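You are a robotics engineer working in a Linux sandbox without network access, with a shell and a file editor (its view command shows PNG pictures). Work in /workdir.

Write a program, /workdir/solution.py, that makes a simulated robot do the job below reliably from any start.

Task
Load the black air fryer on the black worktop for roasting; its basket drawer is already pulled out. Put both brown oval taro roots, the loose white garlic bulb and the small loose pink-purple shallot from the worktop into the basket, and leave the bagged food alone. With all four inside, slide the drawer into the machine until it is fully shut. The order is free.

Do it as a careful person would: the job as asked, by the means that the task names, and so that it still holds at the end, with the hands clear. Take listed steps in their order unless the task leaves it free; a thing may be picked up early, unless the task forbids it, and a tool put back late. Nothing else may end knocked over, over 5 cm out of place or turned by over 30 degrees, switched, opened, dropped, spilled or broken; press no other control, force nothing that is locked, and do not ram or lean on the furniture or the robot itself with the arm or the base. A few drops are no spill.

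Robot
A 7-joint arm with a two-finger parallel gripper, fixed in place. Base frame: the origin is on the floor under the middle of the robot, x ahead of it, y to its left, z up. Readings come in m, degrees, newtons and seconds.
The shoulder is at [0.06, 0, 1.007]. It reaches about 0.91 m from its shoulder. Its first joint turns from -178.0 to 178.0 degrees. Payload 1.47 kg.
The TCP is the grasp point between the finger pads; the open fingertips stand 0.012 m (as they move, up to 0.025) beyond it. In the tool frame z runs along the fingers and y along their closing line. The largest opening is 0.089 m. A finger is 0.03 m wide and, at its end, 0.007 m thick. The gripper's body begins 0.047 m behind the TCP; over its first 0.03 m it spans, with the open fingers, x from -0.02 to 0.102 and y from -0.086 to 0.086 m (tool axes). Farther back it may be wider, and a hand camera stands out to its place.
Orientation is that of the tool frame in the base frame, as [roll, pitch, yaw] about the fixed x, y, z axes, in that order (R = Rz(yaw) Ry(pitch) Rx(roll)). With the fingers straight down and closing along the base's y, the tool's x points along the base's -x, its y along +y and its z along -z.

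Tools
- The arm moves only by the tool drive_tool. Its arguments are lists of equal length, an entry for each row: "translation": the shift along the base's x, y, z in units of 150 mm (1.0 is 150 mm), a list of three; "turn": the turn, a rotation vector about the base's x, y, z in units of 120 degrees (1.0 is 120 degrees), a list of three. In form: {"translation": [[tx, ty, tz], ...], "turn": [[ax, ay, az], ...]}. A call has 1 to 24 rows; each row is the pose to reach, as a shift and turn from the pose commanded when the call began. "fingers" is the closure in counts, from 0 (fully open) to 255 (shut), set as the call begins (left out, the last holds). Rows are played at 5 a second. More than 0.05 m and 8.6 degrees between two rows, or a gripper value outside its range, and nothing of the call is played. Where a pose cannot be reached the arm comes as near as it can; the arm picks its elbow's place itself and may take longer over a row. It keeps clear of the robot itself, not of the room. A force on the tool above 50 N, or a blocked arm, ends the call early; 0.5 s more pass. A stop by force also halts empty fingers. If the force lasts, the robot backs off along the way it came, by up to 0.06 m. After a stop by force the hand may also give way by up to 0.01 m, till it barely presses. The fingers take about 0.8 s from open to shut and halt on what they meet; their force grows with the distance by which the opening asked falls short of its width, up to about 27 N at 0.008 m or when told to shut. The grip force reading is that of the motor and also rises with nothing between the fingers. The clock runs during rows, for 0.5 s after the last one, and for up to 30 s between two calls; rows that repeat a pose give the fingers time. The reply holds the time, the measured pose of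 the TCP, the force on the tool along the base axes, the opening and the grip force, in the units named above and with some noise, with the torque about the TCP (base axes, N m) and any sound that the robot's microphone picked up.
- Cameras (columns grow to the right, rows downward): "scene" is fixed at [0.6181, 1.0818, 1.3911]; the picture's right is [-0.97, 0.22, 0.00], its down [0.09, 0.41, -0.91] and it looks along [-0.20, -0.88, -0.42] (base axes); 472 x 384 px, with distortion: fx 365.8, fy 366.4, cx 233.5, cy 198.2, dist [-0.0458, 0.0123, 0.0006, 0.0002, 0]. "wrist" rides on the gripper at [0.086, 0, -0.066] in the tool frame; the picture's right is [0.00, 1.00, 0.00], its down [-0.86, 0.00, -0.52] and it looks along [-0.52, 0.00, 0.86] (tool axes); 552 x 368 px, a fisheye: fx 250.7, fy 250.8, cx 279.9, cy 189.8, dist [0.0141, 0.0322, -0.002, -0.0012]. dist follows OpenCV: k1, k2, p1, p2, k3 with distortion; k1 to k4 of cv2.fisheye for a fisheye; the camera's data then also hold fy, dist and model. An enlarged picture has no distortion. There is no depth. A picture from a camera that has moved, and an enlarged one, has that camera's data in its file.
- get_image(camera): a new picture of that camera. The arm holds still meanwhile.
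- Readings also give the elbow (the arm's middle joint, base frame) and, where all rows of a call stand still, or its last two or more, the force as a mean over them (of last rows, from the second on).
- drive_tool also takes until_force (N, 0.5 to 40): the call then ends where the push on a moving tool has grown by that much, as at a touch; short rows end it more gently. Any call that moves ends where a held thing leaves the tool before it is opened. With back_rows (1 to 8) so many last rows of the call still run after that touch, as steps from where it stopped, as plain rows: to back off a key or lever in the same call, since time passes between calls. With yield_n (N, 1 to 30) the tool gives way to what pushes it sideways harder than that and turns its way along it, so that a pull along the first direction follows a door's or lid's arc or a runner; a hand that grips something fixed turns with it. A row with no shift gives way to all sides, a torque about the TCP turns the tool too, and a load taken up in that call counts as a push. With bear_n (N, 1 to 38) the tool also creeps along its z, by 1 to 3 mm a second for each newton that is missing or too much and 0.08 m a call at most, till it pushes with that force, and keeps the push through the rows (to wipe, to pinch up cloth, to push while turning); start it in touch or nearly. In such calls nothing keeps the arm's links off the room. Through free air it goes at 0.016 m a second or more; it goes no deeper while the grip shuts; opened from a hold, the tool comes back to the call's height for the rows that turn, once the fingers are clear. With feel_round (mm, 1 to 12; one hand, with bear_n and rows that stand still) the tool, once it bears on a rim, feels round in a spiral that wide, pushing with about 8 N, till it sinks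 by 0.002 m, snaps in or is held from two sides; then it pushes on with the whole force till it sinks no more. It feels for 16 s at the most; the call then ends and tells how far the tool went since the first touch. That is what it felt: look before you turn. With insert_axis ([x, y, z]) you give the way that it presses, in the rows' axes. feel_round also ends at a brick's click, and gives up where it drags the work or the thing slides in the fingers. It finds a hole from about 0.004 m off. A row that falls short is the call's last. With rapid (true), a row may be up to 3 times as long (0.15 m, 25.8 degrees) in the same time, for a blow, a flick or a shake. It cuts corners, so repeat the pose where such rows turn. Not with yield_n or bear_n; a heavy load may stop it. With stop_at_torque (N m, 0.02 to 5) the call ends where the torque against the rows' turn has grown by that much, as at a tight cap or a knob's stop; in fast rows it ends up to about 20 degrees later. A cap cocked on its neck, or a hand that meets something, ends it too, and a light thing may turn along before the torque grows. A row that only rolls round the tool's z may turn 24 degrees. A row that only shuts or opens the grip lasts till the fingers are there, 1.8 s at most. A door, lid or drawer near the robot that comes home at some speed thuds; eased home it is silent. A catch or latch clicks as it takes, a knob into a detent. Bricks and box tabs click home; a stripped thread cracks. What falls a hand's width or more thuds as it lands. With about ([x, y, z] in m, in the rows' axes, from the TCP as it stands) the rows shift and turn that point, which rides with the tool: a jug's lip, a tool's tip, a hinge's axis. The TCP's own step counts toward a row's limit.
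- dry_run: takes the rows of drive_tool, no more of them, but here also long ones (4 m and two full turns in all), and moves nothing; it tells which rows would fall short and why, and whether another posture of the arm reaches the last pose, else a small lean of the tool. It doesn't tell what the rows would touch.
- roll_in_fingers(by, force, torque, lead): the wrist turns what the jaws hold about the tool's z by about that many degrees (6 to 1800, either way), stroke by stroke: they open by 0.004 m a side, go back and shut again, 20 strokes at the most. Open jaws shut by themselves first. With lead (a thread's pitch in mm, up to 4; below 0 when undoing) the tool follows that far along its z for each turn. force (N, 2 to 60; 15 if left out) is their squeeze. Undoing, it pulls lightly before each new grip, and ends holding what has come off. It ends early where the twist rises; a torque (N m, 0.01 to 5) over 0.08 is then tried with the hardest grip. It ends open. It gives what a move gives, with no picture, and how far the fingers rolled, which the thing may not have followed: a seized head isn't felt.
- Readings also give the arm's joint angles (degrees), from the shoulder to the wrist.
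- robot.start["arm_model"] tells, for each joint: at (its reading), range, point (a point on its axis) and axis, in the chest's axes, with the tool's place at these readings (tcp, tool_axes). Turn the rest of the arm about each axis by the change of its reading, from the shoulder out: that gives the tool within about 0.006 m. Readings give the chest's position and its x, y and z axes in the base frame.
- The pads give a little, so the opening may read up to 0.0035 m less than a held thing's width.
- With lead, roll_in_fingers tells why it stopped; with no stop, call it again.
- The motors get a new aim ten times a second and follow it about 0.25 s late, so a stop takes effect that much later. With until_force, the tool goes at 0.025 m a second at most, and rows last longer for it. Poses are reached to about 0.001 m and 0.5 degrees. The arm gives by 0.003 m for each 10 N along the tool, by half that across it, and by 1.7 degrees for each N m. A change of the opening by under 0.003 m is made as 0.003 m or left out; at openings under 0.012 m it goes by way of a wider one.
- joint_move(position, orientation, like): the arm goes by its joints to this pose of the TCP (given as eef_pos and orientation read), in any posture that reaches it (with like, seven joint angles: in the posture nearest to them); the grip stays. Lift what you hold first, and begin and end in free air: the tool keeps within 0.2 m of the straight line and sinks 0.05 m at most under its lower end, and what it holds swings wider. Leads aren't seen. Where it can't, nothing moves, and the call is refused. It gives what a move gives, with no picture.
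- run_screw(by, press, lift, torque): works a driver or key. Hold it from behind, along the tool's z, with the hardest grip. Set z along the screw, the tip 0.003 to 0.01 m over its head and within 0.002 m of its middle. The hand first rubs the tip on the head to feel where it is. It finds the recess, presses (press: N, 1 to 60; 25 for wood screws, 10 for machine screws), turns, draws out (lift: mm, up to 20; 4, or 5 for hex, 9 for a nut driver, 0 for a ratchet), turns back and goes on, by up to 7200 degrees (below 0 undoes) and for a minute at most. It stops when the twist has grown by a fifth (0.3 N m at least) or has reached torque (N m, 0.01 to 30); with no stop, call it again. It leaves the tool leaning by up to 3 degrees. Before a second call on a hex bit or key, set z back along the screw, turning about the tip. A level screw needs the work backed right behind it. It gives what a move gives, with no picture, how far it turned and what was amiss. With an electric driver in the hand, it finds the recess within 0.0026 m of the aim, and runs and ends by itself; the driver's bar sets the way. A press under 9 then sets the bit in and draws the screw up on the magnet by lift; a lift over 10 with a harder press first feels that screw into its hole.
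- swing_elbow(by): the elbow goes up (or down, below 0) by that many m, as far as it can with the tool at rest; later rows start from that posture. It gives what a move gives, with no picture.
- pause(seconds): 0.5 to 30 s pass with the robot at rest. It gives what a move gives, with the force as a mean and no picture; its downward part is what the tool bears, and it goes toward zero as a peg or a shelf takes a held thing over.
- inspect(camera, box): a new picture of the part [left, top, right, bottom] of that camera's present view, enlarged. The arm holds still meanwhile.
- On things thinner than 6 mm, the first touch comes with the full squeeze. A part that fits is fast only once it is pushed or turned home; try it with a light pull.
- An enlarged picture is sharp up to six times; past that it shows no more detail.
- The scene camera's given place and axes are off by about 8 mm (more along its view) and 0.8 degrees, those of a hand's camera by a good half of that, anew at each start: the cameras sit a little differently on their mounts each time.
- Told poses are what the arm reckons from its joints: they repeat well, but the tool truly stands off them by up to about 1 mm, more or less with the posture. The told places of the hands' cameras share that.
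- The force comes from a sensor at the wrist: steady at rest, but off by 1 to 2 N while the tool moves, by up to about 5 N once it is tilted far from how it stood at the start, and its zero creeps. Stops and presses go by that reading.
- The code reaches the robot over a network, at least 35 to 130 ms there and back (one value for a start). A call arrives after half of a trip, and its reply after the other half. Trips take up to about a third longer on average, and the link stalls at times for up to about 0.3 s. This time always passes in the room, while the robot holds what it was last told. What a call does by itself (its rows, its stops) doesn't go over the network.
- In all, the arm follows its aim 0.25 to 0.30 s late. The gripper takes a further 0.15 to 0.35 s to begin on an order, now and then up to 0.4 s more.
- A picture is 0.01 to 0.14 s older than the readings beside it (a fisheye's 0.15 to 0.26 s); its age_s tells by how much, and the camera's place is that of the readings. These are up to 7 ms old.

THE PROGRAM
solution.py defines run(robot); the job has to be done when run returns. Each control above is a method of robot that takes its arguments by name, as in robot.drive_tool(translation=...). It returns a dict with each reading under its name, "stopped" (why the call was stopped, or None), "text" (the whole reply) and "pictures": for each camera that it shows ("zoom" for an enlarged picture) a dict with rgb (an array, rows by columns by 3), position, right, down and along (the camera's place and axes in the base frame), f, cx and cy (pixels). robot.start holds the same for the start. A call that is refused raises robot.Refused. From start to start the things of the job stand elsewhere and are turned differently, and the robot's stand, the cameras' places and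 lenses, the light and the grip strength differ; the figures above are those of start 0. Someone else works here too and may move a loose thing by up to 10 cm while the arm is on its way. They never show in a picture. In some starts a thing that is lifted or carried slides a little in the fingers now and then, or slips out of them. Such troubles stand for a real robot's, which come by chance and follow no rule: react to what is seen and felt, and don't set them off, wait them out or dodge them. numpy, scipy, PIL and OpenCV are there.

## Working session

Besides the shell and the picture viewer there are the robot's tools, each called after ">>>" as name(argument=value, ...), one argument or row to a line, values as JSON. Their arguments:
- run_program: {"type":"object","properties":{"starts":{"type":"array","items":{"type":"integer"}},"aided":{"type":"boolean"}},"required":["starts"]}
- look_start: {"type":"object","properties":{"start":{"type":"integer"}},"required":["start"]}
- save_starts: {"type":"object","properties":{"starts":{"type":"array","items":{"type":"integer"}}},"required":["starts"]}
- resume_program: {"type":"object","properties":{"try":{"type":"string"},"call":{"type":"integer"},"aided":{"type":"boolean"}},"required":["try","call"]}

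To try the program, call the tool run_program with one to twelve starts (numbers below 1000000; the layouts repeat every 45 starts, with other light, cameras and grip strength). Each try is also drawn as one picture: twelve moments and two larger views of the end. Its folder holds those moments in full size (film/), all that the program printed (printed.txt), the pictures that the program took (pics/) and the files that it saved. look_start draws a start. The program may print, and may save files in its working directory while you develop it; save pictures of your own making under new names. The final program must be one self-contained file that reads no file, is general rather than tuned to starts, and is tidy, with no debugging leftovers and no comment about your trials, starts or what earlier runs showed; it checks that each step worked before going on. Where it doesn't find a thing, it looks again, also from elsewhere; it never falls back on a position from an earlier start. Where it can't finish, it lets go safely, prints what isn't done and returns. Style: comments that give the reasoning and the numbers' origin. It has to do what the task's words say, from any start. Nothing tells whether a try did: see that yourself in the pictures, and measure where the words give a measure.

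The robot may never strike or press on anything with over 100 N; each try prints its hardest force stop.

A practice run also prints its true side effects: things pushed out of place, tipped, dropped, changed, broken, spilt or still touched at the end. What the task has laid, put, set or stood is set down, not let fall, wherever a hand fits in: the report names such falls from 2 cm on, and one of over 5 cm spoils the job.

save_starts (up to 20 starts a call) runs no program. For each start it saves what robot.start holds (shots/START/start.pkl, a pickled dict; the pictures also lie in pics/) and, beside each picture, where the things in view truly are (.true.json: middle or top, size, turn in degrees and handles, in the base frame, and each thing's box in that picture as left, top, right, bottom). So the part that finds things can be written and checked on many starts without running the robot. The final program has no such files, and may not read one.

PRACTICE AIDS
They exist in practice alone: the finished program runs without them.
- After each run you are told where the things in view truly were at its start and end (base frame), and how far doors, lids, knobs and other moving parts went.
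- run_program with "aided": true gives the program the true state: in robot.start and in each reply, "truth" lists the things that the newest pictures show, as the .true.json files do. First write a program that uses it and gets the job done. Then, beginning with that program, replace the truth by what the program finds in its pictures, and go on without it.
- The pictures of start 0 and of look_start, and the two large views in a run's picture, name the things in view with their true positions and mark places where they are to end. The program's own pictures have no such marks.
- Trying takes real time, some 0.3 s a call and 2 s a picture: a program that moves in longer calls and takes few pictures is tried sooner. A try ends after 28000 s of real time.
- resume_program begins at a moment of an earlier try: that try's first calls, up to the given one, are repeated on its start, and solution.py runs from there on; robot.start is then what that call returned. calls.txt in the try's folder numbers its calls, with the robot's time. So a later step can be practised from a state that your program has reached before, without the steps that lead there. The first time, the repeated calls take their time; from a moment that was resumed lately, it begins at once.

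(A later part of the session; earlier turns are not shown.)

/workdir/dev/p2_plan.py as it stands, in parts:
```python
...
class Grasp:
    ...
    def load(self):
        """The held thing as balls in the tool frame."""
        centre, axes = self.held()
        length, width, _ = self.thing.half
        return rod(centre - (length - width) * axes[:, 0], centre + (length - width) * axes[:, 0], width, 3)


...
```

```bash
cd /workdir && cat dev/p2_plan.py && cat dev/common.py dev/viz.py dev/explib.py summ.py mont.py dev/tplan.py
```

```text
# ---------------------------------------------------------------------------------------------
# Clearance and planning
# ---------------------------------------------------------------------------------------------
AMPLE = 0.016           # more room than this is no gain: sight and arm together err by about 3 mm
LEAST_ROOM = 0.002
TIP_ROOM = 0.003        # under the fingertips, which the arm places to 1 mm
CARRY_Z = 1.015         # a load hangs up to 0.04 under the TCP and has to clear the basket's rim


def beyond(*excess):
    """Signed distance to a prism, from how far a point lies outside it along each direction."""
    outside = np.sqrt(sum(np.maximum(e, 0) ** 2 for e in excess))
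    return outside + np.minimum(functools.reduce(np.maximum, excess), 0)


def box_distance(coords, low, high):
    return beyond(*(np.maximum(a - c, c - b) for c, a, b in zip(coords, low, high)))


def oval_distance(offsets, half_axes):
    """Signed distance to an ellipse or ellipsoid, measured along the ray from its middle."""
    scaled = np.sqrt(sum((c / h) ** 2 for c, h in zip(offsets, half_axes))) + 1e-6
    return np.sqrt(sum(c ** 2 for c in offsets)) * (1 - 1 / scaled)


def split(points):
    """x, y and z as arrays of their own, in single precision: the distances take a third the time."""
    return [np.ascontiguousarray(points[..., k], np.float32) for k in range(3)]


@dataclass
class World:
    arm: ArmModel
    fryer: Frame
    room: Frame
    opening: float
    things: list = field(default_factory=list)

    def in_basket(self, point):
        a, left, z = self.fryer.from_base(point)
        return bool(max(abs(a - BASKET_MIDDLE + self.opening), abs(left)) < BASKET_INSIDE and z > BASKET_FLOOR)

    def distance(self, points, skip=None, drawer=True):
        """From points to the nearest obstacle, leaving out the worktop and the basket's floor."""
        a, left, z = split(self.room.from_base(points))
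        found = [box_distance((a, left, z), *box) for box in ROOM_BOXES]
        found += [beyond(oval_distance((a - at_a, left - at_left), half_axes), np.maximum(foot - z, z - top))
                  for at_a, at_left, *half_axes, foot, top in ROOM_OVALS]
        a, left, z = split(self.fryer.from_base(points))
        found += [box_distance((a, left, z), *box) for box in FRYER_BOXES]
        if drawer:
            a = a + np.float32(self.opening)
            found += [box_distance((a, left, z), *box) for box in DRAWER_BOXES]
            # The basket's wall is a ring round a square whose corners have a 20 mm radius.
            middle, corner = (BASKET_INSIDE + BASKET_OUTSIDE) / 2, 0.02
            ring = beyond(np.abs(a - BASKET_MIDDLE) - middle + corner, np.abs(left) - middle + corner) - corner
            found.append(beyond(np.abs(ring) - (BASKET_OUTSIDE - middle), z - BASKET_RIM))
        for thing in self.things:
            if thing is not skip:
                # Brushing what already lies in the basket does no harm, so it needs less room.
                allowance = 0.008 if self.in_basket(thing.centre) else 0.0
                offsets = split((points - thing.centre) @ thing.axes())
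                found.append(oval_distance(offsets, HALF_SIZE[thing.kind]) + allowance)
        return functools.reduce(np.minimum, found)

    def clearance(self, poses, gap, load=None, skip=None, drawer=True):
        """The least room round hand, load and forearm at each pose; below zero also where the
        arm is too near a limit of its own."""
        shape, poses = poses.shape[:-1], poses.reshape(-1, 6)
        balls = np.vstack([BODY_BALLS, finger_balls(gap)] + ([] if load is None else [load]))
        hand = poses[:, None, :3] + balls[:, :3] @ tool_axes(poses).transpose(0, 2, 1)
        wrist, forearm, joint6, joint7, spare = self.arm.posture(poses)
        links = wrist[:, None] - np.linspace(0, 0.3, 7)[:, None] * forearm[:, None]
        points, radii = np.hstack([hand, links]), np.r_[balls[:, 3], np.full(7, 0.06)]
        room = (self.distance(points, skip, drawer) - radii).min(1)
        # Only fingers and load may come down to the worktop. The robot's own column is 0.11 thick.
        body = hand[:, :len(BODY_BALLS)]
        above = (body[..., 2] - BODY_BALLS[:, 3]).min(1) - WORKTOP_Z
        column = np.linalg.norm(body[..., :2] - self.arm.shoulder[:2], axis=-1).min(1) - 0.11
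        # Keep off the stretched and the folded elbow, the straight wrist and joint 7's stop (175).
        limits = np.min([spare - 0.012, 0.48 - spare, joint6 - 20 * DEG, 165 * DEG - np.abs(joint7)], axis=0)
        return np.min([room, above, column, np.where(limits < 0, limits, 1)], axis=0).reshape(shape)


def between(poses, step, turn):
    """Poses along straight legs through the given ones, without the first."""
    out = []
    for a, b in zip(poses[:-1], poses[1:]):
        change = b - a
        count = max(np.linalg.norm(change[:3]) / step, (np.hypot(*change[3:5]) + abs(change[5])) / turn, 1)
        out.append(np.linspace(a, b, int(np.ceil(count)) + 1)[1:])
    return np.vstack(out)


def shifted(poses, by):
    out = np.array(poses, float)
    out[..., :3] += by
    return out


def leans(degrees, ways):
    """Upright, and each of these leans in so many directions."""
    bearings = np.arange(ways) * 2 * np.pi / ways
    return np.vstack([[0, 0]] + [d * DEG * np.c_[np.cos(bearings), np.sin(bearings)] for d in degrees])


def crossed(*tables):
    """Every row of each table beside every row of the others."""
    tables = [np.reshape(table, (len(table), -1)) for table in tables]
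    index = np.indices([len(table) for table in tables]).reshape(len(tables), -1)
    return np.hstack([table[i] for table, i in zip(tables, index)])


def extent(half, axes, directions):
    """How far an ellipsoid reaches from its centre along directions."""
    return np.linalg.norm(np.einsum("...ij,...i->...j", axes, directions) * half, axis=-1)


def tip_drop(axes, gap):
    """How far the lowest corner of a fingertip lies under the TCP."""
    return (-linkage(gap)[1] * axes[..., 2, 2] + PAD_HALF_WIDTH * np.abs(axes[..., 2, 0])
            + (gap / 2 + PAD_THICKNESS) * np.abs(axes[..., 2, 1]))


def search(choices, build, room_at, spread):
    """The choice with the best room less cost: first from a table, then from round its best.

    build(choices) gives the end poses, the poses from which a straight way leads there, and
    the costs, in metres of room that they are worth. room_at(poses, choices) gives the room.
    Returns the choice, its room and its score.
    """
    rng = np.random.default_rng(0)
    found = [(choices[0], -1.0, -np.inf)]
    for scale in (1.0, 0.6, 0.3, 0.0):
        ends, starts, costs = build(choices)
        order = np.argsort(costs)
        for batch in np.array_split(order, max(len(order) // 300, 1)):
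            if AMPLE - costs[batch[0]] <= found[0][2]:
                break
            room = room_at(ends[batch], choices[batch])
            top = np.argsort(costs[batch] - np.minimum(room, AMPLE))[:16]
            batch = batch[top]
            way = np.linspace(ends[batch], starts[batch], 9)[1:]
            room = np.minimum(room[top], room_at(way, choices[batch]).min(0))
            found += zip(choices[batch], room, np.minimum(room, AMPLE) - costs[batch])
            found = sorted(found, key=lambda entry: -entry[2])[:6]
        seeds = np.repeat([entry[0] for entry in found], 50, axis=0)
        choices = seeds + scale * np.array(spread) * rng.standard_normal(seeds.shape)
    return found[0]


@dataclass
class Grasp:
    thing: Thing
    pose: np.ndarray
    hover: np.ndarray
    width: float
    open_gap: float
    room: float
    score: float

    def held(self):
        """The thing's centre and axes in the tool frame."""
        axes = tool_axes(self.pose)
        return (self.thing.centre - self.pose[:3]) @ axes, axes.T @ self.thing.axes()

    def load(self):
        """The held thing as balls in the tool frame."""
        centre, axes = self.held()
        length, width, _ = self.thing.half
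        return rod(centre - (length - width) * axes[:, 0], centre + (length - width) * axes[:, 0], width, 3)


def plan_grasp(world, thing):
    """The best way to take a thing, coming in along the fingers.

    A choice is the lean (2), the spin, and how far the pads stand aside of the thing's middle.
    """
    def widths(choices):
        axes = tool_axes(np.c_[np.zeros((len(choices), 3)), choices[:, :3]])
        width = 2 * extent(thing.half, thing.axes(), axes[..., 1])
        # About 10 mm a side for the fingers to pass, in steps so that choices share a hand shape.
        return axes, width, np.minimum(np.ceil((width + 0.018) / 0.004) * 0.004, FULL_GAP)

    def build(choices):
        axes, width, open_gap = widths(choices)
        aside = np.clip(choices[:, 3], -0.008, 0.008)
        middle = thing.centre + aside[:, None] * axes[..., 0]
        # Go as deep as the worktop allows, up to 18 mm of pad beyond the thing's middle.
        drop = np.maximum(tip_drop(axes, width), tip_drop(axes, open_gap))
        tip = linkage(width)[1]
        bite = np.minimum(tip + (WORKTOP_Z + TIP_ROOM + drop - middle[:, 2]) / axes[:, 2, 2], 0.018)
        poses = world.arm.unwound(np.c_[middle - (tip - bite)[:, None] * axes[..., 2], choices[:, :3]])
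        # Flat pads touch an ellipsoid at its outermost points, which must lie well on the pads.
        normal = axes[..., 1] @ thing.axes()
        touch = (normal * thing.half ** 2 / (width[:, None] / 2)) @ thing.axes().T
        off_side = np.abs(dot(touch, axes[..., 0]))[:, 0] + np.abs(aside)
        off_tip = bite - np.abs(dot(touch, axes[..., 2]))[:, 0]
        costs = (0.004 * np.hypot(choices[:, 0], choices[:, 1]) / (30 * DEG)
                 + 0.5 * np.maximum(width - 2 * thing.half[1], 0)
                 + 0.3 * off_side + 2 * np.maximum(off_side - 0.010, 0)
                 + 1.0 * np.maximum(0.008 - off_tip, 0) + 5 * np.maximum(0.004 - off_tip, 0)
                 + 0.001 * np.abs(poses[:, 5] - world.fryer.yaw - 110 * DEG))
        return poses, shifted(poses, -0.07 * axes[..., 2]), costs

    def room_at(poses, choices):
        gaps = widths(choices)[2]
        room = np.empty(poses.shape[:-1])
        for gap in np.unique(gaps):
            room[..., gaps == gap] = world.clearance(poses[..., gaps == gap, :], gap, skip=thing)
        return room

    table = crossed(leans(range(8, 65, 8), 12), thing.heading + np.arange(24) * 15 * DEG, (-0.007, 0, 0.007))
    choice, room, score = search(table, build, room_at, (5 * DEG, 5 * DEG, 7 * DEG, 0.004))
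    poses, hovers, _ = build(choice[None])
    _, width, open_gap = widths(choice[None])
    return Grasp(thing, poses[0], hovers[0], width[0], open_gap[0], room, score)


@dataclass
class Placing:
    thing: Thing            # as it will lie
    pose: np.ndarray
    over: np.ndarray
    open_gap: float
    room: float


def plan_placing(world, grasp):
    """A free spot on the basket's floor and a straight way down to it for the held thing.

    A choice is the lean (2), the spin, the spot (2) and the slope of the way down (2).
    """
    open_gap = grasp.width + 0.012
    centre, held_axes = grasp.held()
    half, load = grasp.thing.half, grasp.load()
    # The taro roots go to the sides and the small things behind them, so that all four fit.
    usual = (-0.03, 0.06) if grasp.thing.kind == "taro root" else (0.025, 0.03)

    def build(choices):
        axes = tool_axes(np.c_[np.zeros((len(choices), 3)), choices[:, :3]])
        offset = axes @ centre
        resting = BASKET_FLOOR + extent(half, axes @ held_axes, np.array([0, 0, 1.0])) - offset[:, 2]
        height = np.maximum(resting, BASKET_FLOOR + TIP_ROOM + tip_drop(axes, open_gap))
        poses = np.c_[choices[:, 3:5] - offset[:, :2], height, choices[:, :3]]
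        overs = shifted(poses, (CARRY_Z - height)[:, None] * np.c_[choices[:, 5:7], np.ones(len(choices))])
        poses, overs = world.arm.pose(world.fryer, poses), world.arm.pose(world.fryer, overs)
        costs = (0.15 * np.hypot(choices[:, 3] - usual[0], np.abs(choices[:, 4]) - usual[1])
                 + 0.5 * (height + offset[:, 2] - BASKET_FLOOR - half[2])
                 + 0.002 * np.hypot(choices[:, 0], choices[:, 1]) / (24 * DEG)
                 + 0.002 * np.hypot(choices[:, 5], choices[:, 6])
                 + 0.001 * np.abs(poses[:, 5] - grasp.pose[5]))
        return poses, overs, costs

    def room_at(poses, _):
        return world.clearance(poses, open_gap, load, skip=grasp.thing)

    spots = crossed((-0.05, -0.025, 0, 0.025), np.linspace(-0.06, 0.06, 5))
    table = crossed(leans((10, 20), 8), np.r_[50:151:20, -50:-151:-20] * DEG, spots)
    table = np.c_[table, 0.7 * table[:, :2]]
    choice, room, _ = search(table, build, room_at, (4 * DEG, 4 * DEG, 8 * DEG, 0.008, 0.008, 0.06, 0.06))
    poses, overs, _ = build(choice[None])
    length_axis = tool_axes(poses[0]) @ held_axes[:, 0]
    thing = Thing(grasp.thing.kind, world.fryer.to_base((*choice[3:5], BASKET_FLOOR + half[2])),
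                  np.arctan2(length_axis[1], length_axis[0]))
    return Placing(thing, poses[0], overs[0], open_gap, room)


def plan_route(world, start, goal, gap, load=None, skip=None):
    """A way between two poses in the open, with up to three corners; and its room.

    Short ways are preferred, and with a load those that stay over the worktop or the basket,
    from where it can be fetched again should it slip.
    """
    def raised(pose, by_a, z):
        out = shifted(pose, by_a * world.fryer.axes()[:, 0])
        out[2] = max(out[2], z)
        return out

    ends = [[None] + [raised(pose, a, z) for a in (0, -0.04, -0.1) for z in (0, CARRY_Z, 1.09) if a or z > pose[2]]
            for pose in (start, goal)]
    middles = [None] + [np.r_[world.fryer.to_base(place), turn[3:]]
                        for place in ((-0.01, 0.28, CARRY_Z), (-0.04, 0.30, 1.07), (-0.18, 0.15, 1.10))
                        for turn in (goal, (start + goal) / 2, start)]
    routes = [[start] + [pose for pose in corners if pose is not None] + [goal]
              for corners in itertools.product(ends[0], middles, ends[1])]

    def leg_cost(a, b):
        length = np.linalg.norm(b[:3] - a[:3])
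        along, left, _ = world.fryer.from_base(np.linspace(a[:3], b[:3], 8)).T
        exposed = np.clip((WORKTOP_EDGE + 0.06 - along) / 0.06, 0, 2) * (np.abs(left) > BASKET_INSIDE)
        return 0.0002 + length * (0.01 + (0 if load is None else 0.03 * exposed.mean()))

    legs = {}

    def leg_room(a, b):
        key = a.tobytes() + b.tobytes()
        if key not in legs:
            legs[key] = world.clearance(between([a, b], 0.012, 6 * DEG), gap, load, skip).min()
        return legs[key]

    # No way can have more room than its ends have.
    wanted = min(0.025, world.clearance(np.array([start, goal]), gap, load, skip).min())
    best = (None, -1.0, -np.inf)
    for cost, index in sorted((sum(map(leg_cost, r[:-1], r[1:])), i) for i, r in enumerate(routes)):
        if wanted - cost <= best[2]:
            break
        room = min(map(leg_room, routes[index][:-1], routes[index][1:]))
        if min(room, wanted) - cost > best[2]:
            best = (routes[index][1:], room, min(room, wanted) - cost)
    return best[:2]


import sys,time,pickle,json; sys.path.insert(0,'/workdir/dev'); sys.path.insert(0,'/workdir')
import os,glob
os.chdir('/workdir')
src=''.join(open(f).read() for f in sorted(glob.glob('/workdir/dev/p[0-9]_*.py')))
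open('/workdir/dev/sol.py','w').write(src)
from sol import *
from summ import things,frame
def world_of(s):
    d=pickle.load(open(f'/workdir/shots/{s}/start.pkl','rb'))
    O,F,now=frame(s); fr=Frame(O[0],O[1],np.arctan2(F[1,0],F[0,0]))
    room=Frame(O[0],O[1],round(fr.yaw/(np.pi/4))*np.pi/4)
    th=[Thing(t['name'],np.array(t['centre']),t['yaw']*DEG) for t in things(s) if t['name'] in WANTED]
    return World(ArmModel(d),fr,room,0.2,th),d
import numpy as np, cv2, pickle
from scipy.spatial.transform import Rotation as Rot
def project(cam,P):
    d=np.asarray(P,float)-cam['position']
    x,y,z=d@cam['right'],d@cam['down'],d@cam['along']
    m=cam.get('model'); fy=cam.get('fy',cam['f'])
    if m=='fisheye':
        r=np.hypot(x,y)+1e-12; t=np.arctan2(r,z); k=cam['dist']; t2=t*t
        s=t*(1+t2*(k[0]+t2*(k[1]+t2*(k[2]+t2*k[3]))))/r; u,v=x*s,y*s
    else:
        u,v=x/z,y/z
        if m=='radial':
            k1,k2,p1,p2,k3=cam['dist']; r2=u*u+v*v; g=1+r2*(k1+r2*(k2+r2*k3))
            u,v=u*g+2*p1*u*v+p2*(r2+2*u*u),v*g+p1*(r2+2*v*v)+2*p2*u*v
    return np.stack([cam['cx']+cam['f']*u,cam['cy']+fy*v],-1)
def plane_view(cam,o,ex,ey,xr,yr,res,gamma=1,grid=0.02,lab=2):
    xs=np.arange(xr[0],xr[1],res); ys=np.arange(yr[0],yr[1],res)
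    X,Y=np.meshgrid(xs,ys); P=np.array(o)+X[...,None]*np.array(ex)+Y[...,None]*np.array(ey)
    uv=project(cam,P).astype(np.float32)
    im=cv2.remap(cam['rgb'],uv[...,0],uv[...,1],cv2.INTER_CUBIC)[...,::-1]
    im=(255*(im/255.)**gamma).astype(np.uint8).copy()
    if grid:
        ov=im.copy()
        for k in range(int(np.ceil(xr[0]/grid)),int(xr[1]/grid)+1):
            c=int(round((k*grid-xr[0])/res)); cv2.line(ov,(c,0),(c,im.shape[0]),(0,0,255) if k==0 else (0,200,0),1)
        for k in range(int(np.ceil(yr[0]/grid)),int(yr[1]/grid)+1):
            c=int(round((k*grid-yr[0])/res)); cv2.line(ov,(0,c),(im.shape[1],c),(0,0,255) if k==0 else (0,200,0),1)
        im=cv2.addWeighted(im,.65,ov,.35,0)
        for k in range(int(np.ceil(xr[0]/grid)),int(xr[1]/grid)+1):
            if k%lab==0: cv2.putText(im,'%d'%round(k*grid*1000),(int((k*grid-xr[0])/res)-10,10),0,.35,(0,255,255),1)
        for k in range(int(np.ceil(yr[0]/grid)),int(yr[1]/grid)+1):
            if k%lab==0: cv2.putText(im,'%d'%round(k*grid*1000),(0,int((k*grid-yr[0])/res)+3),0,.35,(0,255,255),1)
    return im
def rot(r): return Rot.from_euler('xyz',r['orientation'],degrees=True).as_matrix()
def corr(cam,x):
    c=dict(cam); M=np.c_[cam['right'],cam['down'],cam['along']]
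    c['position']=cam['position']+M@x[:3]; M=M@Rot.from_rotvec(x[3:6]).as_matrix()
    c['right'],c['down'],c['along']=M.T
    return c
def poly(im,cam,P,col,s=1,closed=True,n=12):
    P=np.array(P,float)
    if closed: P=np.vstack([P,P[:1]])
    Q=np.vstack([np.linspace(a,b,n) for a,b in zip(P[:-1],P[1:])])
    uv=(project(cam,Q)+.5)*s-.5
    cv2.polylines(im,[np.round(uv*16).astype(np.int32)],False,col,1,cv2.LINE_AA,4)
def box(im,cam,lo,hi,col,s=1,T=lambda p:p):
    (a,b,c),(d,e,f)=lo,hi
    for z in (c,f): poly(im,cam,T(np.array([[a,b,z],[d,b,z],[d,e,z],[a,e,z]])),col,s)
    for x,y in ((a,b),(d,b),(d,e),(a,e)): poly(im,cam,T(np.array([[x,y,c],[x,y,f]])),col,s,False)
def cyl(im,cam,c,r,zs,col,s=1,T=lambda p:p):
    t=np.linspace(0,2*np.pi,32)
    for z in zs: poly(im,cam,T(np.c_[c[0]+r*np.cos(t),c[1]+r*np.sin(t),z+0*t]),col,s,n=2)
def big(cam,s,g=.7):
    im=cv2.resize(cam['rgb'][...,::-1],None,fx=s,fy=s,interpolation=cv2.INTER_CUBIC)
    return (255*(im/255.)**g).astype(np.uint8).copy()
import numpy as np, pickle
from scipy.spatial.transform import Rotation as Rot
def Rz(d): return Rot.from_euler('z',d,degrees=True).as_matrix()
def Ry(d): return Rot.from_euler('y',d,degrees=True).as_matrix()
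def Rx(d): return Rot.from_euler('x',d,degrees=True).as_matrix()
DOWN=np.diag([-1.,1,-1])
class Arm:
    def __init__(s,robot):
        s.r=robot; s.last=robot.start; s.log=[]
    def pose(s):
        return np.array(s.last['eef_pos']),Rot.from_euler('xyz',s.last['orientation'],degrees=True).as_matrix()
    def go(s,p,R=None,step=0.04,**kw):
        while True:
            p0,R0=s.pose()
            if R is None: R=R0
            d=np.array(p)-p0; rv=Rot.from_matrix(R@R0.T).as_rotvec(degrees=True)
            n=max(1,int(np.ceil(max(np.linalg.norm(d)/step,np.linalg.norm(rv)/8))))
            m=min(n,23)
            f=list((np.arange(m)+1)/n); f.append(f[-1])
            s.last=s.r.drive_tool(translation=[(d*k/0.15).tolist() for k in f],turn=[(rv*k/120).tolist() for k in f],**kw)
            print('go',np.round(p,3),'->',s.last['eef_pos'],s.last['orientation'],s.last['joint angles'],s.last['force'],s.last['finger_gap'],s.last['stopped'],list(s.last.get('pictures',{})))
            if m==n or s.last['stopped']: return s.last
    def shot(s,cam,box=None,tag=''):
        r=s.r.get_image(camera=cam) if box is None else s.r.inspect(camera=cam,box=[int(b) for b in box])
        s.log.append((tag,{k:v for k,v in r.items()},{k:v for k,v in s.last.items() if k!='pictures'}))
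        return r
    def save(s,name='log.pkl'):
        pickle.dump(s.log,open(name,'wb'))
def pin(cam,P):
    d=np.array(P)-cam['position']; z=d@cam['along']
    return np.array([cam['cx']+cam['f']*(d@cam['right'])/z,cam['cy']+cam['f']*(d@cam['down'])/z])
import pickle,json,sys,numpy as np
def things(s):
    th=[]
    for c in ('scene','wrist'):
        for t in json.load(open(f'shots/{s}/pics/000_{c}.true.json'))['things']:
            if not any(t['name']==u['name'] and t.get('centre')==u.get('centre') for u in th): th.append(t)
    return th
if __name__=='__main__':
  for s in range(45):
    d=pickle.load(open(f'shots/{s}/start.pkl','rb'))
    th=things(s)
    print(s,'eef',d['eef_pos'],d['orientation'],'scene',d['pictures']['scene']['position'], 'chest', d['chest position'][2])
    o=''
    for t in th:
        if 'size' in t: o+=f"  {t['name'][:6]} {t.get('centre')} {t['size']} {t['yaw']:.0f};"
        elif 'handles' in t: o+=f"  {t['name'][10:]} {t['centre']} {t['handles']} {t['axis']} {t['now']};"
        else: o+=str(t)
    if s<10: print(o)
def frame(s):
    th=things(s)
    dr=[t for t in th if t['name']=='air fryer drawer'][0]
    h=np.array(dr['handles'][0]); a=np.array(dr['centre'][:2])-h[:2]
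    ax=-np.array(dr['axis'][:2]); ang=np.arctan2(ax[1],ax[0])
    a=np.array([np.cos(ang),np.sin(ang),0]); l=np.array([-a[1],a[0],0])
    O=h+a*dr['now']; O[2]=0
    return O,np.c_[a,l,[0,0,1]],dr['now']
import sys,cv2,numpy as np
def mont(files,out,cols=3,scale=1):
    ims=[cv2.imread(f) for f in files]
    h=max(i.shape[0] for i in ims); w=max(i.shape[1] for i in ims)
    rows=(len(ims)+cols-1)//cols
    M=np.zeros((rows*h,cols*w,3),np.uint8)
    for k,(i,f) in enumerate(zip(ims,files)):
        i=i.copy(); cv2.putText(i,f[-34:],(3,12),0,0.4,(0,255,255),1)
        M[k//cols*h:k//cols*h+i.shape[0],k%cols*w:k%cols*w+i.shape[1]]=i
    if scale!=1: M=cv2.resize(M,None,fx=scale,fy=scale,interpolation=cv2.INTER_AREA if scale<1 else cv2.INTER_CUBIC)
    cv2.imwrite(out,M)
if __name__=='__main__':
    mont(sys.argv[3:],sys.argv[1],int(sys.argv[2]))
from common import *
for s in (map(int,sys.argv[1:]) if len(sys.argv)>1 else range(45)):
    w,d=world_of(s); t0=time.time(); o=''; cur=w.arm.pose(w.fryer,[-.1,.3,1.1,0,0,2.5])
    for k in range(4):
        g=max((plan_grasp(w,t) for t in w.things if not w.in_basket(t.centre)),key=lambda g:g.score)
        r0,m0=plan_route(w,cur,g.hover,g.open_gap)
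        p=plan_placing(w,g)
        r1,m1=plan_route(w,g.hover,p.over,g.width,g.load(),g.thing)
        w.things.remove(g.thing); w.things.append(p.thing); cur=p.over
        q=w.fryer.from_base(p.thing.centre)
        o+=f"{g.thing.kind[0]} g{g.room*1000:.0f} ln{np.hypot(*g.pose[3:5])/DEG:.0f} sp{(g.pose[5]-w.fryer.yaw)/DEG:.0f} r{m0*1000:.0f},{m1*1000:.0f} p{p.room*1000:.0f}({q[0]*1000:.0f},{q[1]*1000:.0f}) sp{(p.pose[5]-w.fryer.yaw)/DEG:.0f}| "
    print(s,o,round(time.time()-t0,1),flush=True)
```

```bash
cd /workdir && python mont.py v/a.png 4 $(for s in 0 5 11 16 23 30 36 41; do echo shots/$s/pics/000_scene.png; done) && python mont.py v/b.png 3 $(for s in 0 5 11 16 23 30 36 41 2; do echo shots/$s/pics/000_wrist.png; done); cat solution.py | tail -30; ls runs/*/pics
```

```text
            s.last=s.r.drive_tool(translation=[(d*k/0.15).tolist() for k in f],turn=[(rv*k/120).tolist() for k in f],**kw)
            print('go',np.round(p,3),'->',s.last['eef_pos'],s.last['orientation'],s.last['joint angles'],s.last['force'],s.last['finger_gap'],s.last['stopped'],list(s.last.get('pictures',{})))
            if m==n or s.last['stopped']: return s.last
    def shot(s,cam,box=None,tag=''):
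        r=s.r.get_image(camera=cam) if box is None else s.r.inspect(camera=cam,box=[int(b) for b in box])
        s.log.append((tag,{k:v for k,v in r.items()},{k:v for k,v in s.last.items() if k!='pictures'}))
        return r
    def save(s,name='log.pkl'):
        pickle.dump(s.log,open(name,'wb'))
def pin(cam,P):
    d=np.array(P)-cam['position']; z=d@cam['along']
    return np.array([cam['cx']+cam['f']*(d@cam['right'])/z,cam['cy']+cam['f']*(d@cam['down'])/z])
def run(robot):
    A=Arm(robot)
    dr=[t for t in robot.start['truth'] if t['name']=='air fryer drawer'][0]
    h=np.array(dr['handles'][0]); ax=-np.array(dr['axis']); ang=np.degrees(np.arctan2(ax[1],ax[0])); F=Rz(ang)
    O=h+F[:,0]*dr['now']; O[2]=0; now=dr['now']
    def go(p,spin,lean=0,ll=0,**kw):
        r=A.go(O+F@np.array(p),F@Ry(-lean)@Rx(-ll)@Rz(spin-180)@DOWN,**kw); A.go(O+F@np.array(p)); A.shot('wrist',tag='v')
    go([-.15,0.1,1.12],150)
    go([-.05,0.3,1.08],150)
    go([0.0,0.33,1.05],90)
    go([0.05,0.33,1.07],20)
    go([0.09,0.28,1.07],-10,10)
    go([0.09,0.33,1.07],0,20)
    go([0.03,0.36,1.0],0,10)
    go([0.03,0.42,1.05],-60,10)
    go([-0.03,0.52,1.0],30,10)
    go([-0.03,0.26,1.0],90,0)
    A.save()
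runs/002_start1/pics:
000_scene.json
000_scene.png
000_wrist.json
000_wrist.png

runs/005_start3/pics:
000_scene.json
000_scene.png
000_wrist.json
000_wrist.png
004_zoom.json
004_zoom.png
006_zoom.json
006_zoom.png
010_zoom.json
010_zoom.png
011_wrist.json
011_wrist.png
014_zoom.json
014_zoom.png
015_wrist.json
015_wrist.png
019_zoom.json
019_zoom.png
020_wrist.json
020_wrist.png
024_wrist.json
024_wrist.png
026_wrist.json
026_wrist.png
028_wrist.json
028_wrist.png
030_wrist.json
030_wrist.png
033_wrist.json
033_wrist.png
035_wrist.json
035_wrist.png
037_wrist.json
037_wrist.png
040_wrist.json
040_wrist.png
042_wrist.json
042_wrist.png
044_wrist.json
044_wrist.png
047_wrist.json
047_wrist.png
049_wrist.json
049_wrist.png
051_wrist.json
051_wrist.png
054_wrist.json
054_wrist.png
056_wrist.json
056_wrist.png
058_zoom.json
058_zoom.png

runs/006_start36/pics:
000_scene.json
000_scene.png
000_wrist.json
000_wrist.png
006_scene.json
006_scene.png
031_scene.json
031_scene.png
032_wrist.json
032_wrist.png
035_wrist.json
035_wrist.png

runs/007_start40/pics:
000_scene.json
000_scene.png
000_wrist.json
000_wrist.png
003_wrist.json
003_wrist.png
007_wrist.json
007_wrist.png
010_wrist.json
010_wrist.png
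014_wrist.json
014_wrist.png
017_wrist.json
017_wrist.png
021_wrist.json
021_wrist.png
024_wrist.json
024_wrist.png
028_wrist.json
028_wrist.png
031_wrist.json
031_wrist.png
035_wrist.json
035_wrist.png
```

View /workdir/v/a.png

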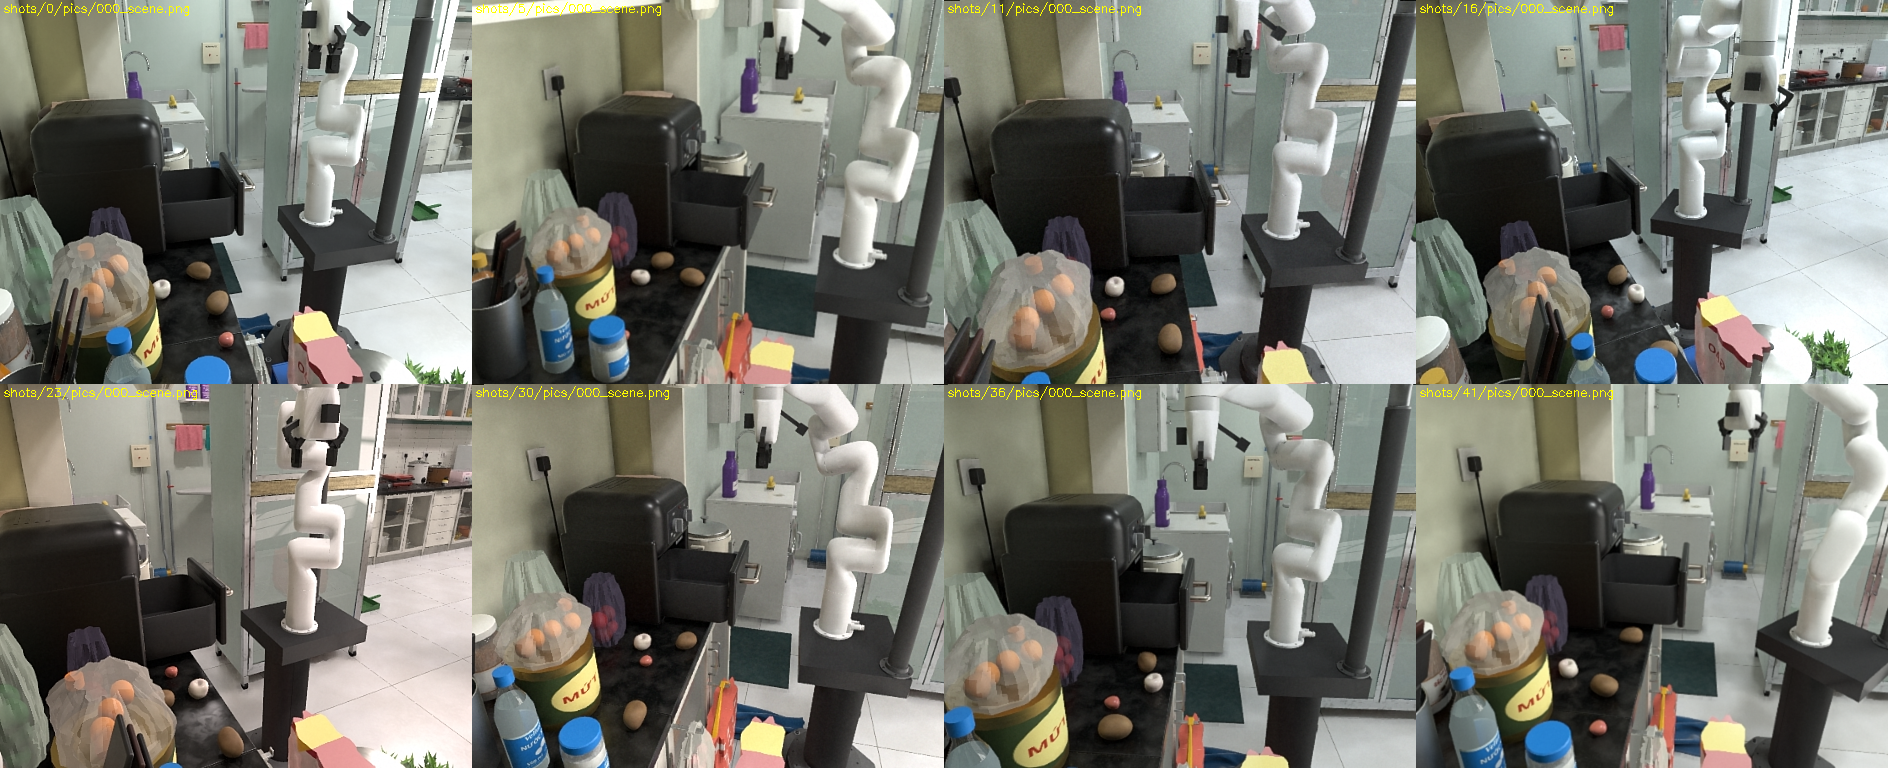

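View /workdir/v/b.png

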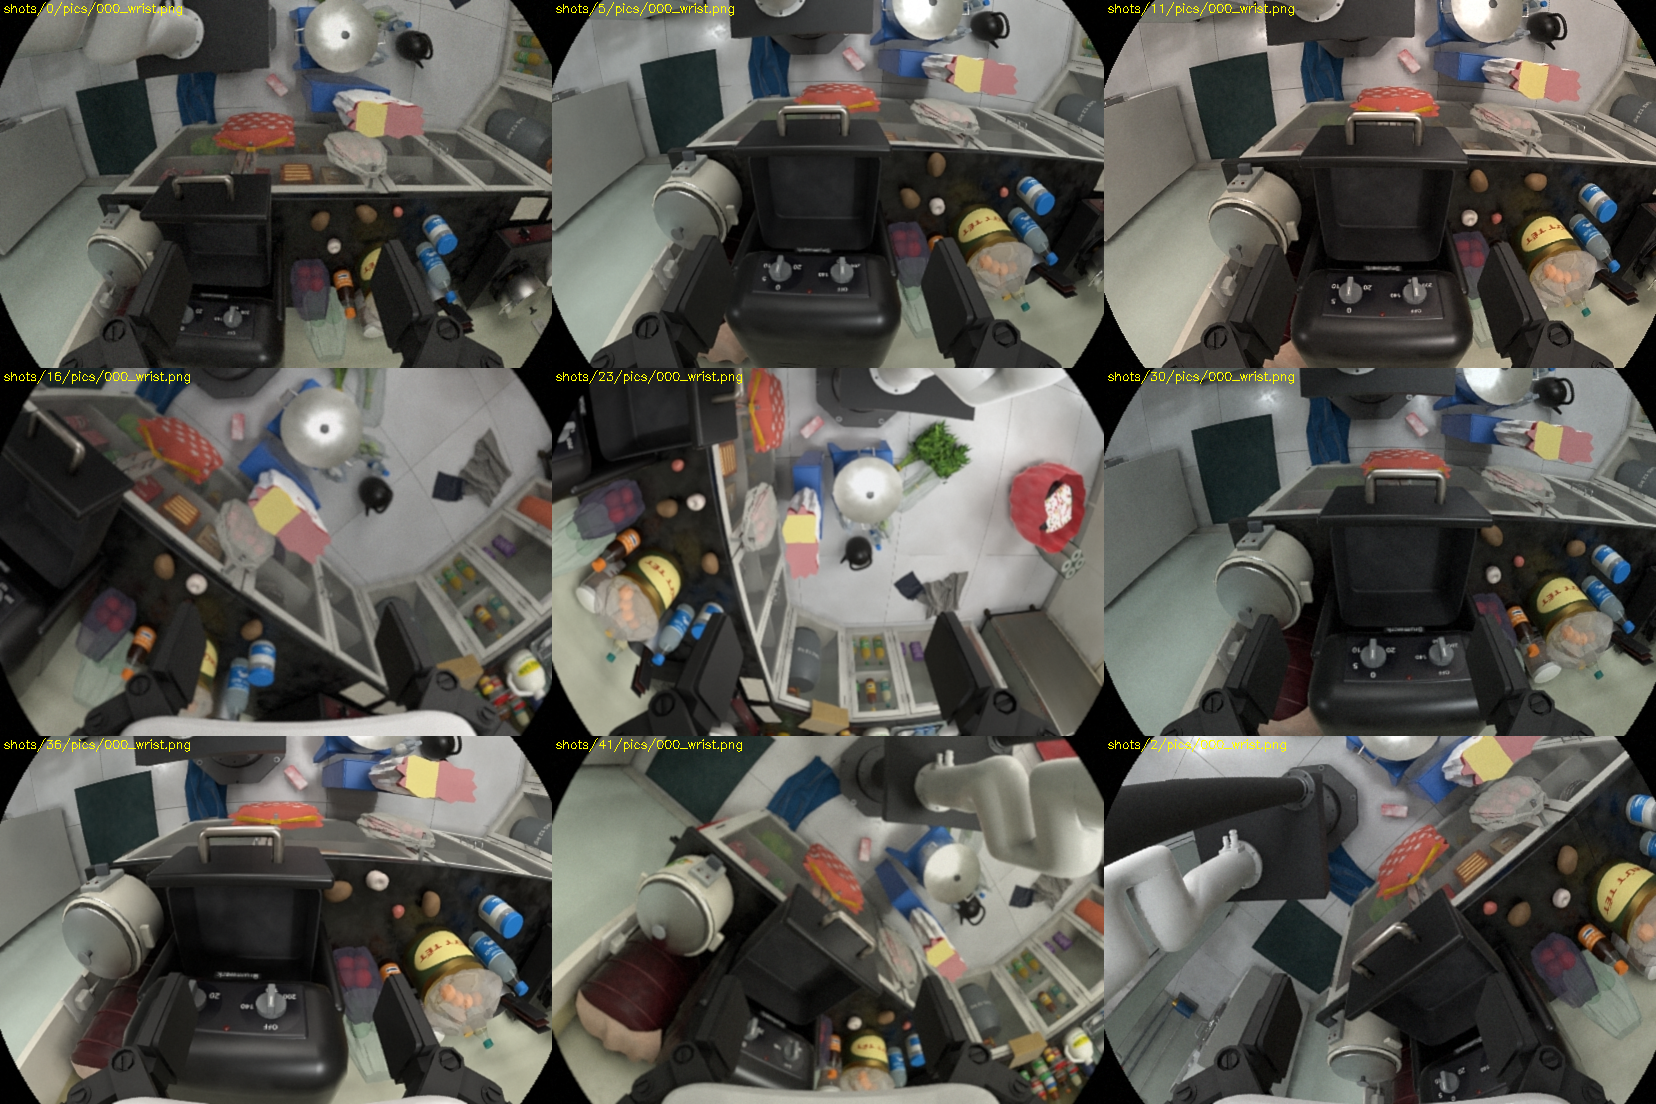

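```bash
cd /workdir && python - <<'E'
import pickle,numpy as np
for f in ('runs/005_start3/log.pkl','runs/007_start40/log.pkl'):
    L=pickle.load(open(f,'rb'))
    for i,(tag,r,last) in enumerate(L):
        print(i,tag,list(r['pictures']),last['eef_pos'],last['orientation'],last['finger_gap'])
E
python mont.py v/a.png 3 $(ls runs/005_start3/pics/0[2-5]*_wrist.png | tail -15); cat dev/cal3.py
```

```text
0 side ['zoom'] [0.2993, 0.4996, 1.1201] [152.2, 0.1, 168.4] 0.0888
1 front open ['zoom'] [0.3005, 0.5004, 1.1196] [-180.0, 28.0, -101.9] 0.0888
2 front 100 ['zoom'] [0.2995, 0.4997, 1.1205] [-179.9, 27.5, -101.9] 0.0541
3 fingers 100 ['wrist'] [0.2995, 0.4997, 1.1205] [-179.9, 27.5, -101.9] 0.0541
4 front 170 ['zoom'] [0.3001, 0.5, 1.1204] [180.0, 28.0, -101.9] 0.03
5 fingers 170 ['wrist'] [0.3001, 0.5, 1.1204] [180.0, 28.0, -101.9] 0.03
6 front 255 ['zoom'] [0.3001, 0.5005, 1.1197] [-180.0, 28.0, -102.4] 0.0
7 fingers 255 ['wrist'] [0.3001, 0.5005, 1.1197] [-180.0, 28.0, -102.4] 0.0
8 v ['wrist'] [0.3494, 0.4004, 1.2503] [-180.0, 0.0, -180.0] 0.0884
9 v ['wrist'] [0.3569, 0.4021, 1.2481] [179.8, -1.1, 179.9] 0.0884
10 v ['wrist'] [0.3664, 0.3987, 1.2435] [179.7, -1.7, -180.0] 0.0884
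11 v ['wrist'] [0.3677, 0.3997, 1.2422] [179.9, -1.7, 180.0] 0.0884
12 v ['wrist'] [0.3713, 0.4087, 1.234] [179.8, -1.6, 180.0] 0.0884
13 v ['wrist'] [0.4504, 0.4496, 1.0001] [-179.9, 14.7, -180.0] 0.0884
14 v ['wrist'] [0.4501, 0.3299, 1.1006] [-179.9, 0.3, -179.8] 0.0884
15 v ['wrist'] [0.4201, 0.2997, 1.2499] [179.8, 0.2, -179.8] 0.0884
16 v ['wrist'] [0.4497, 0.0899, 1.2497] [-179.9, -10.3, 180.0] 0.0884
17 v ['wrist'] [0.4588, 0.0949, 1.2544] [-179.8, -11.3, 179.9] 0.0884
18 v ['wrist'] [0.4502, 0.0903, 1.1187] [179.9, 0.3, -179.8] 0.0884
19 v ['wrist'] [0.3602, 0.0896, 1.1504] [179.8, 10.1, 179.8] 0.0884
20 v ['wrist'] [0.3299, 0.0902, 1.1201] [180.0, 24.8, 179.9] 0.0884
21 v ['wrist'] [0.4001, -0.0505, 1.1499] [-180.0, 0.0, -179.8] 0.0884
22 v ['wrist'] [0.35, 0.2004, 1.1497] [-179.9, 0.1, 179.8] 0.0884
23 fryer ['zoom'] [0.2496, 0.3, 1.2993] [179.9, -0.1, -179.7] 0.0884
0 v ['wrist'] [0.348, 0.1895, 1.1206] [180.0, 0.2, 149.9] 0.0888
1 v ['wrist'] [0.4482, 0.3903, 1.0792] [179.9, -0.2, 149.9] 0.0888
2 v ['wrist'] [0.4977, 0.4199, 1.0501] [179.9, -0.2, 90.2] 0.0888
3 v ['wrist'] [0.5476, 0.42, 1.0699] [-179.7, 0.3, 20.0] 0.0888
4 v ['wrist'] [0.5877, 0.3693, 1.0703] [-178.3, -9.7, -9.9] 0.0888
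5 v ['wrist'] [0.5883, 0.4196, 1.0699] [-180.0, -20.4, -0.5] 0.0888
6 v ['wrist'] [0.5285, 0.4498, 0.9996] [180.0, -10.1, 0.3] 0.0888
7 v ['wrist'] [0.527, 0.5091, 1.0502] [-171.3, -4.7, -60.5] 0.0888
8 v ['wrist'] [0.5204, 0.5185, 1.0441] [-171.2, -4.7, -60.5] 0.0888
9 v ['wrist'] [0.4676, 0.3494, 1.0002] [180.0, 0.2, 90.2] 0.0888
import sys; sys.path.insert(0,'dev')
from viz import *
from scipy.optimize import least_squares
L=pickle.load(open('runs/005_start3/log.pkl','rb'))
V=[r['pictures']['wrist'] for t,r,l in L if t=='v']
pts=np.array([[0.52,0.33,0.841],[0.539,0.427,0.841],[0.591,0.334,0.837],[0.547,0.232,0.833]])
obs=[]
for i,c in enumerate(V):
    g=cv2.GaussianBlur(c['rgb'][...,0].astype(np.float32),(0,0),.7)
    for j,P in enumerate(pts):
        u=project(c,P); x,y=np.round(u).astype(int)
        if not(20<x<530 and 20<y<340): continue
        v=g[y-1:y+2,x-1:x+2].mean()
        if v<70: continue
        n,lab,st,ce=cv2.connectedComponentsWithStats((g>(v*.35+30*.65)).astype(np.uint8))
        k=lab[y,x]
        d=np.linalg.norm(P-c['position']); ar=np.pi*([.026,.026,.021,.0145][j]*c['f']/d)**2
        if k and .75<st[k,4]/ar<1.3: obs.append((i,P,ce[k]))
def res(x): return np.concatenate([project(corr(V[i],x),P)-u for i,P,u in obs]+[x[:3]/.005*.3,x[3:]/.008*.3])
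s=least_squares(res,np.zeros(6),loss='soft_l1',f_scale=.5); print(len(obs),s.x[:3]*1000,np.degrees(s.x[3:]),np.abs(res(s.x)).mean(),np.abs(res(0*s.x)).mean())
np.save('dev/cal3.npy',s.x)
```

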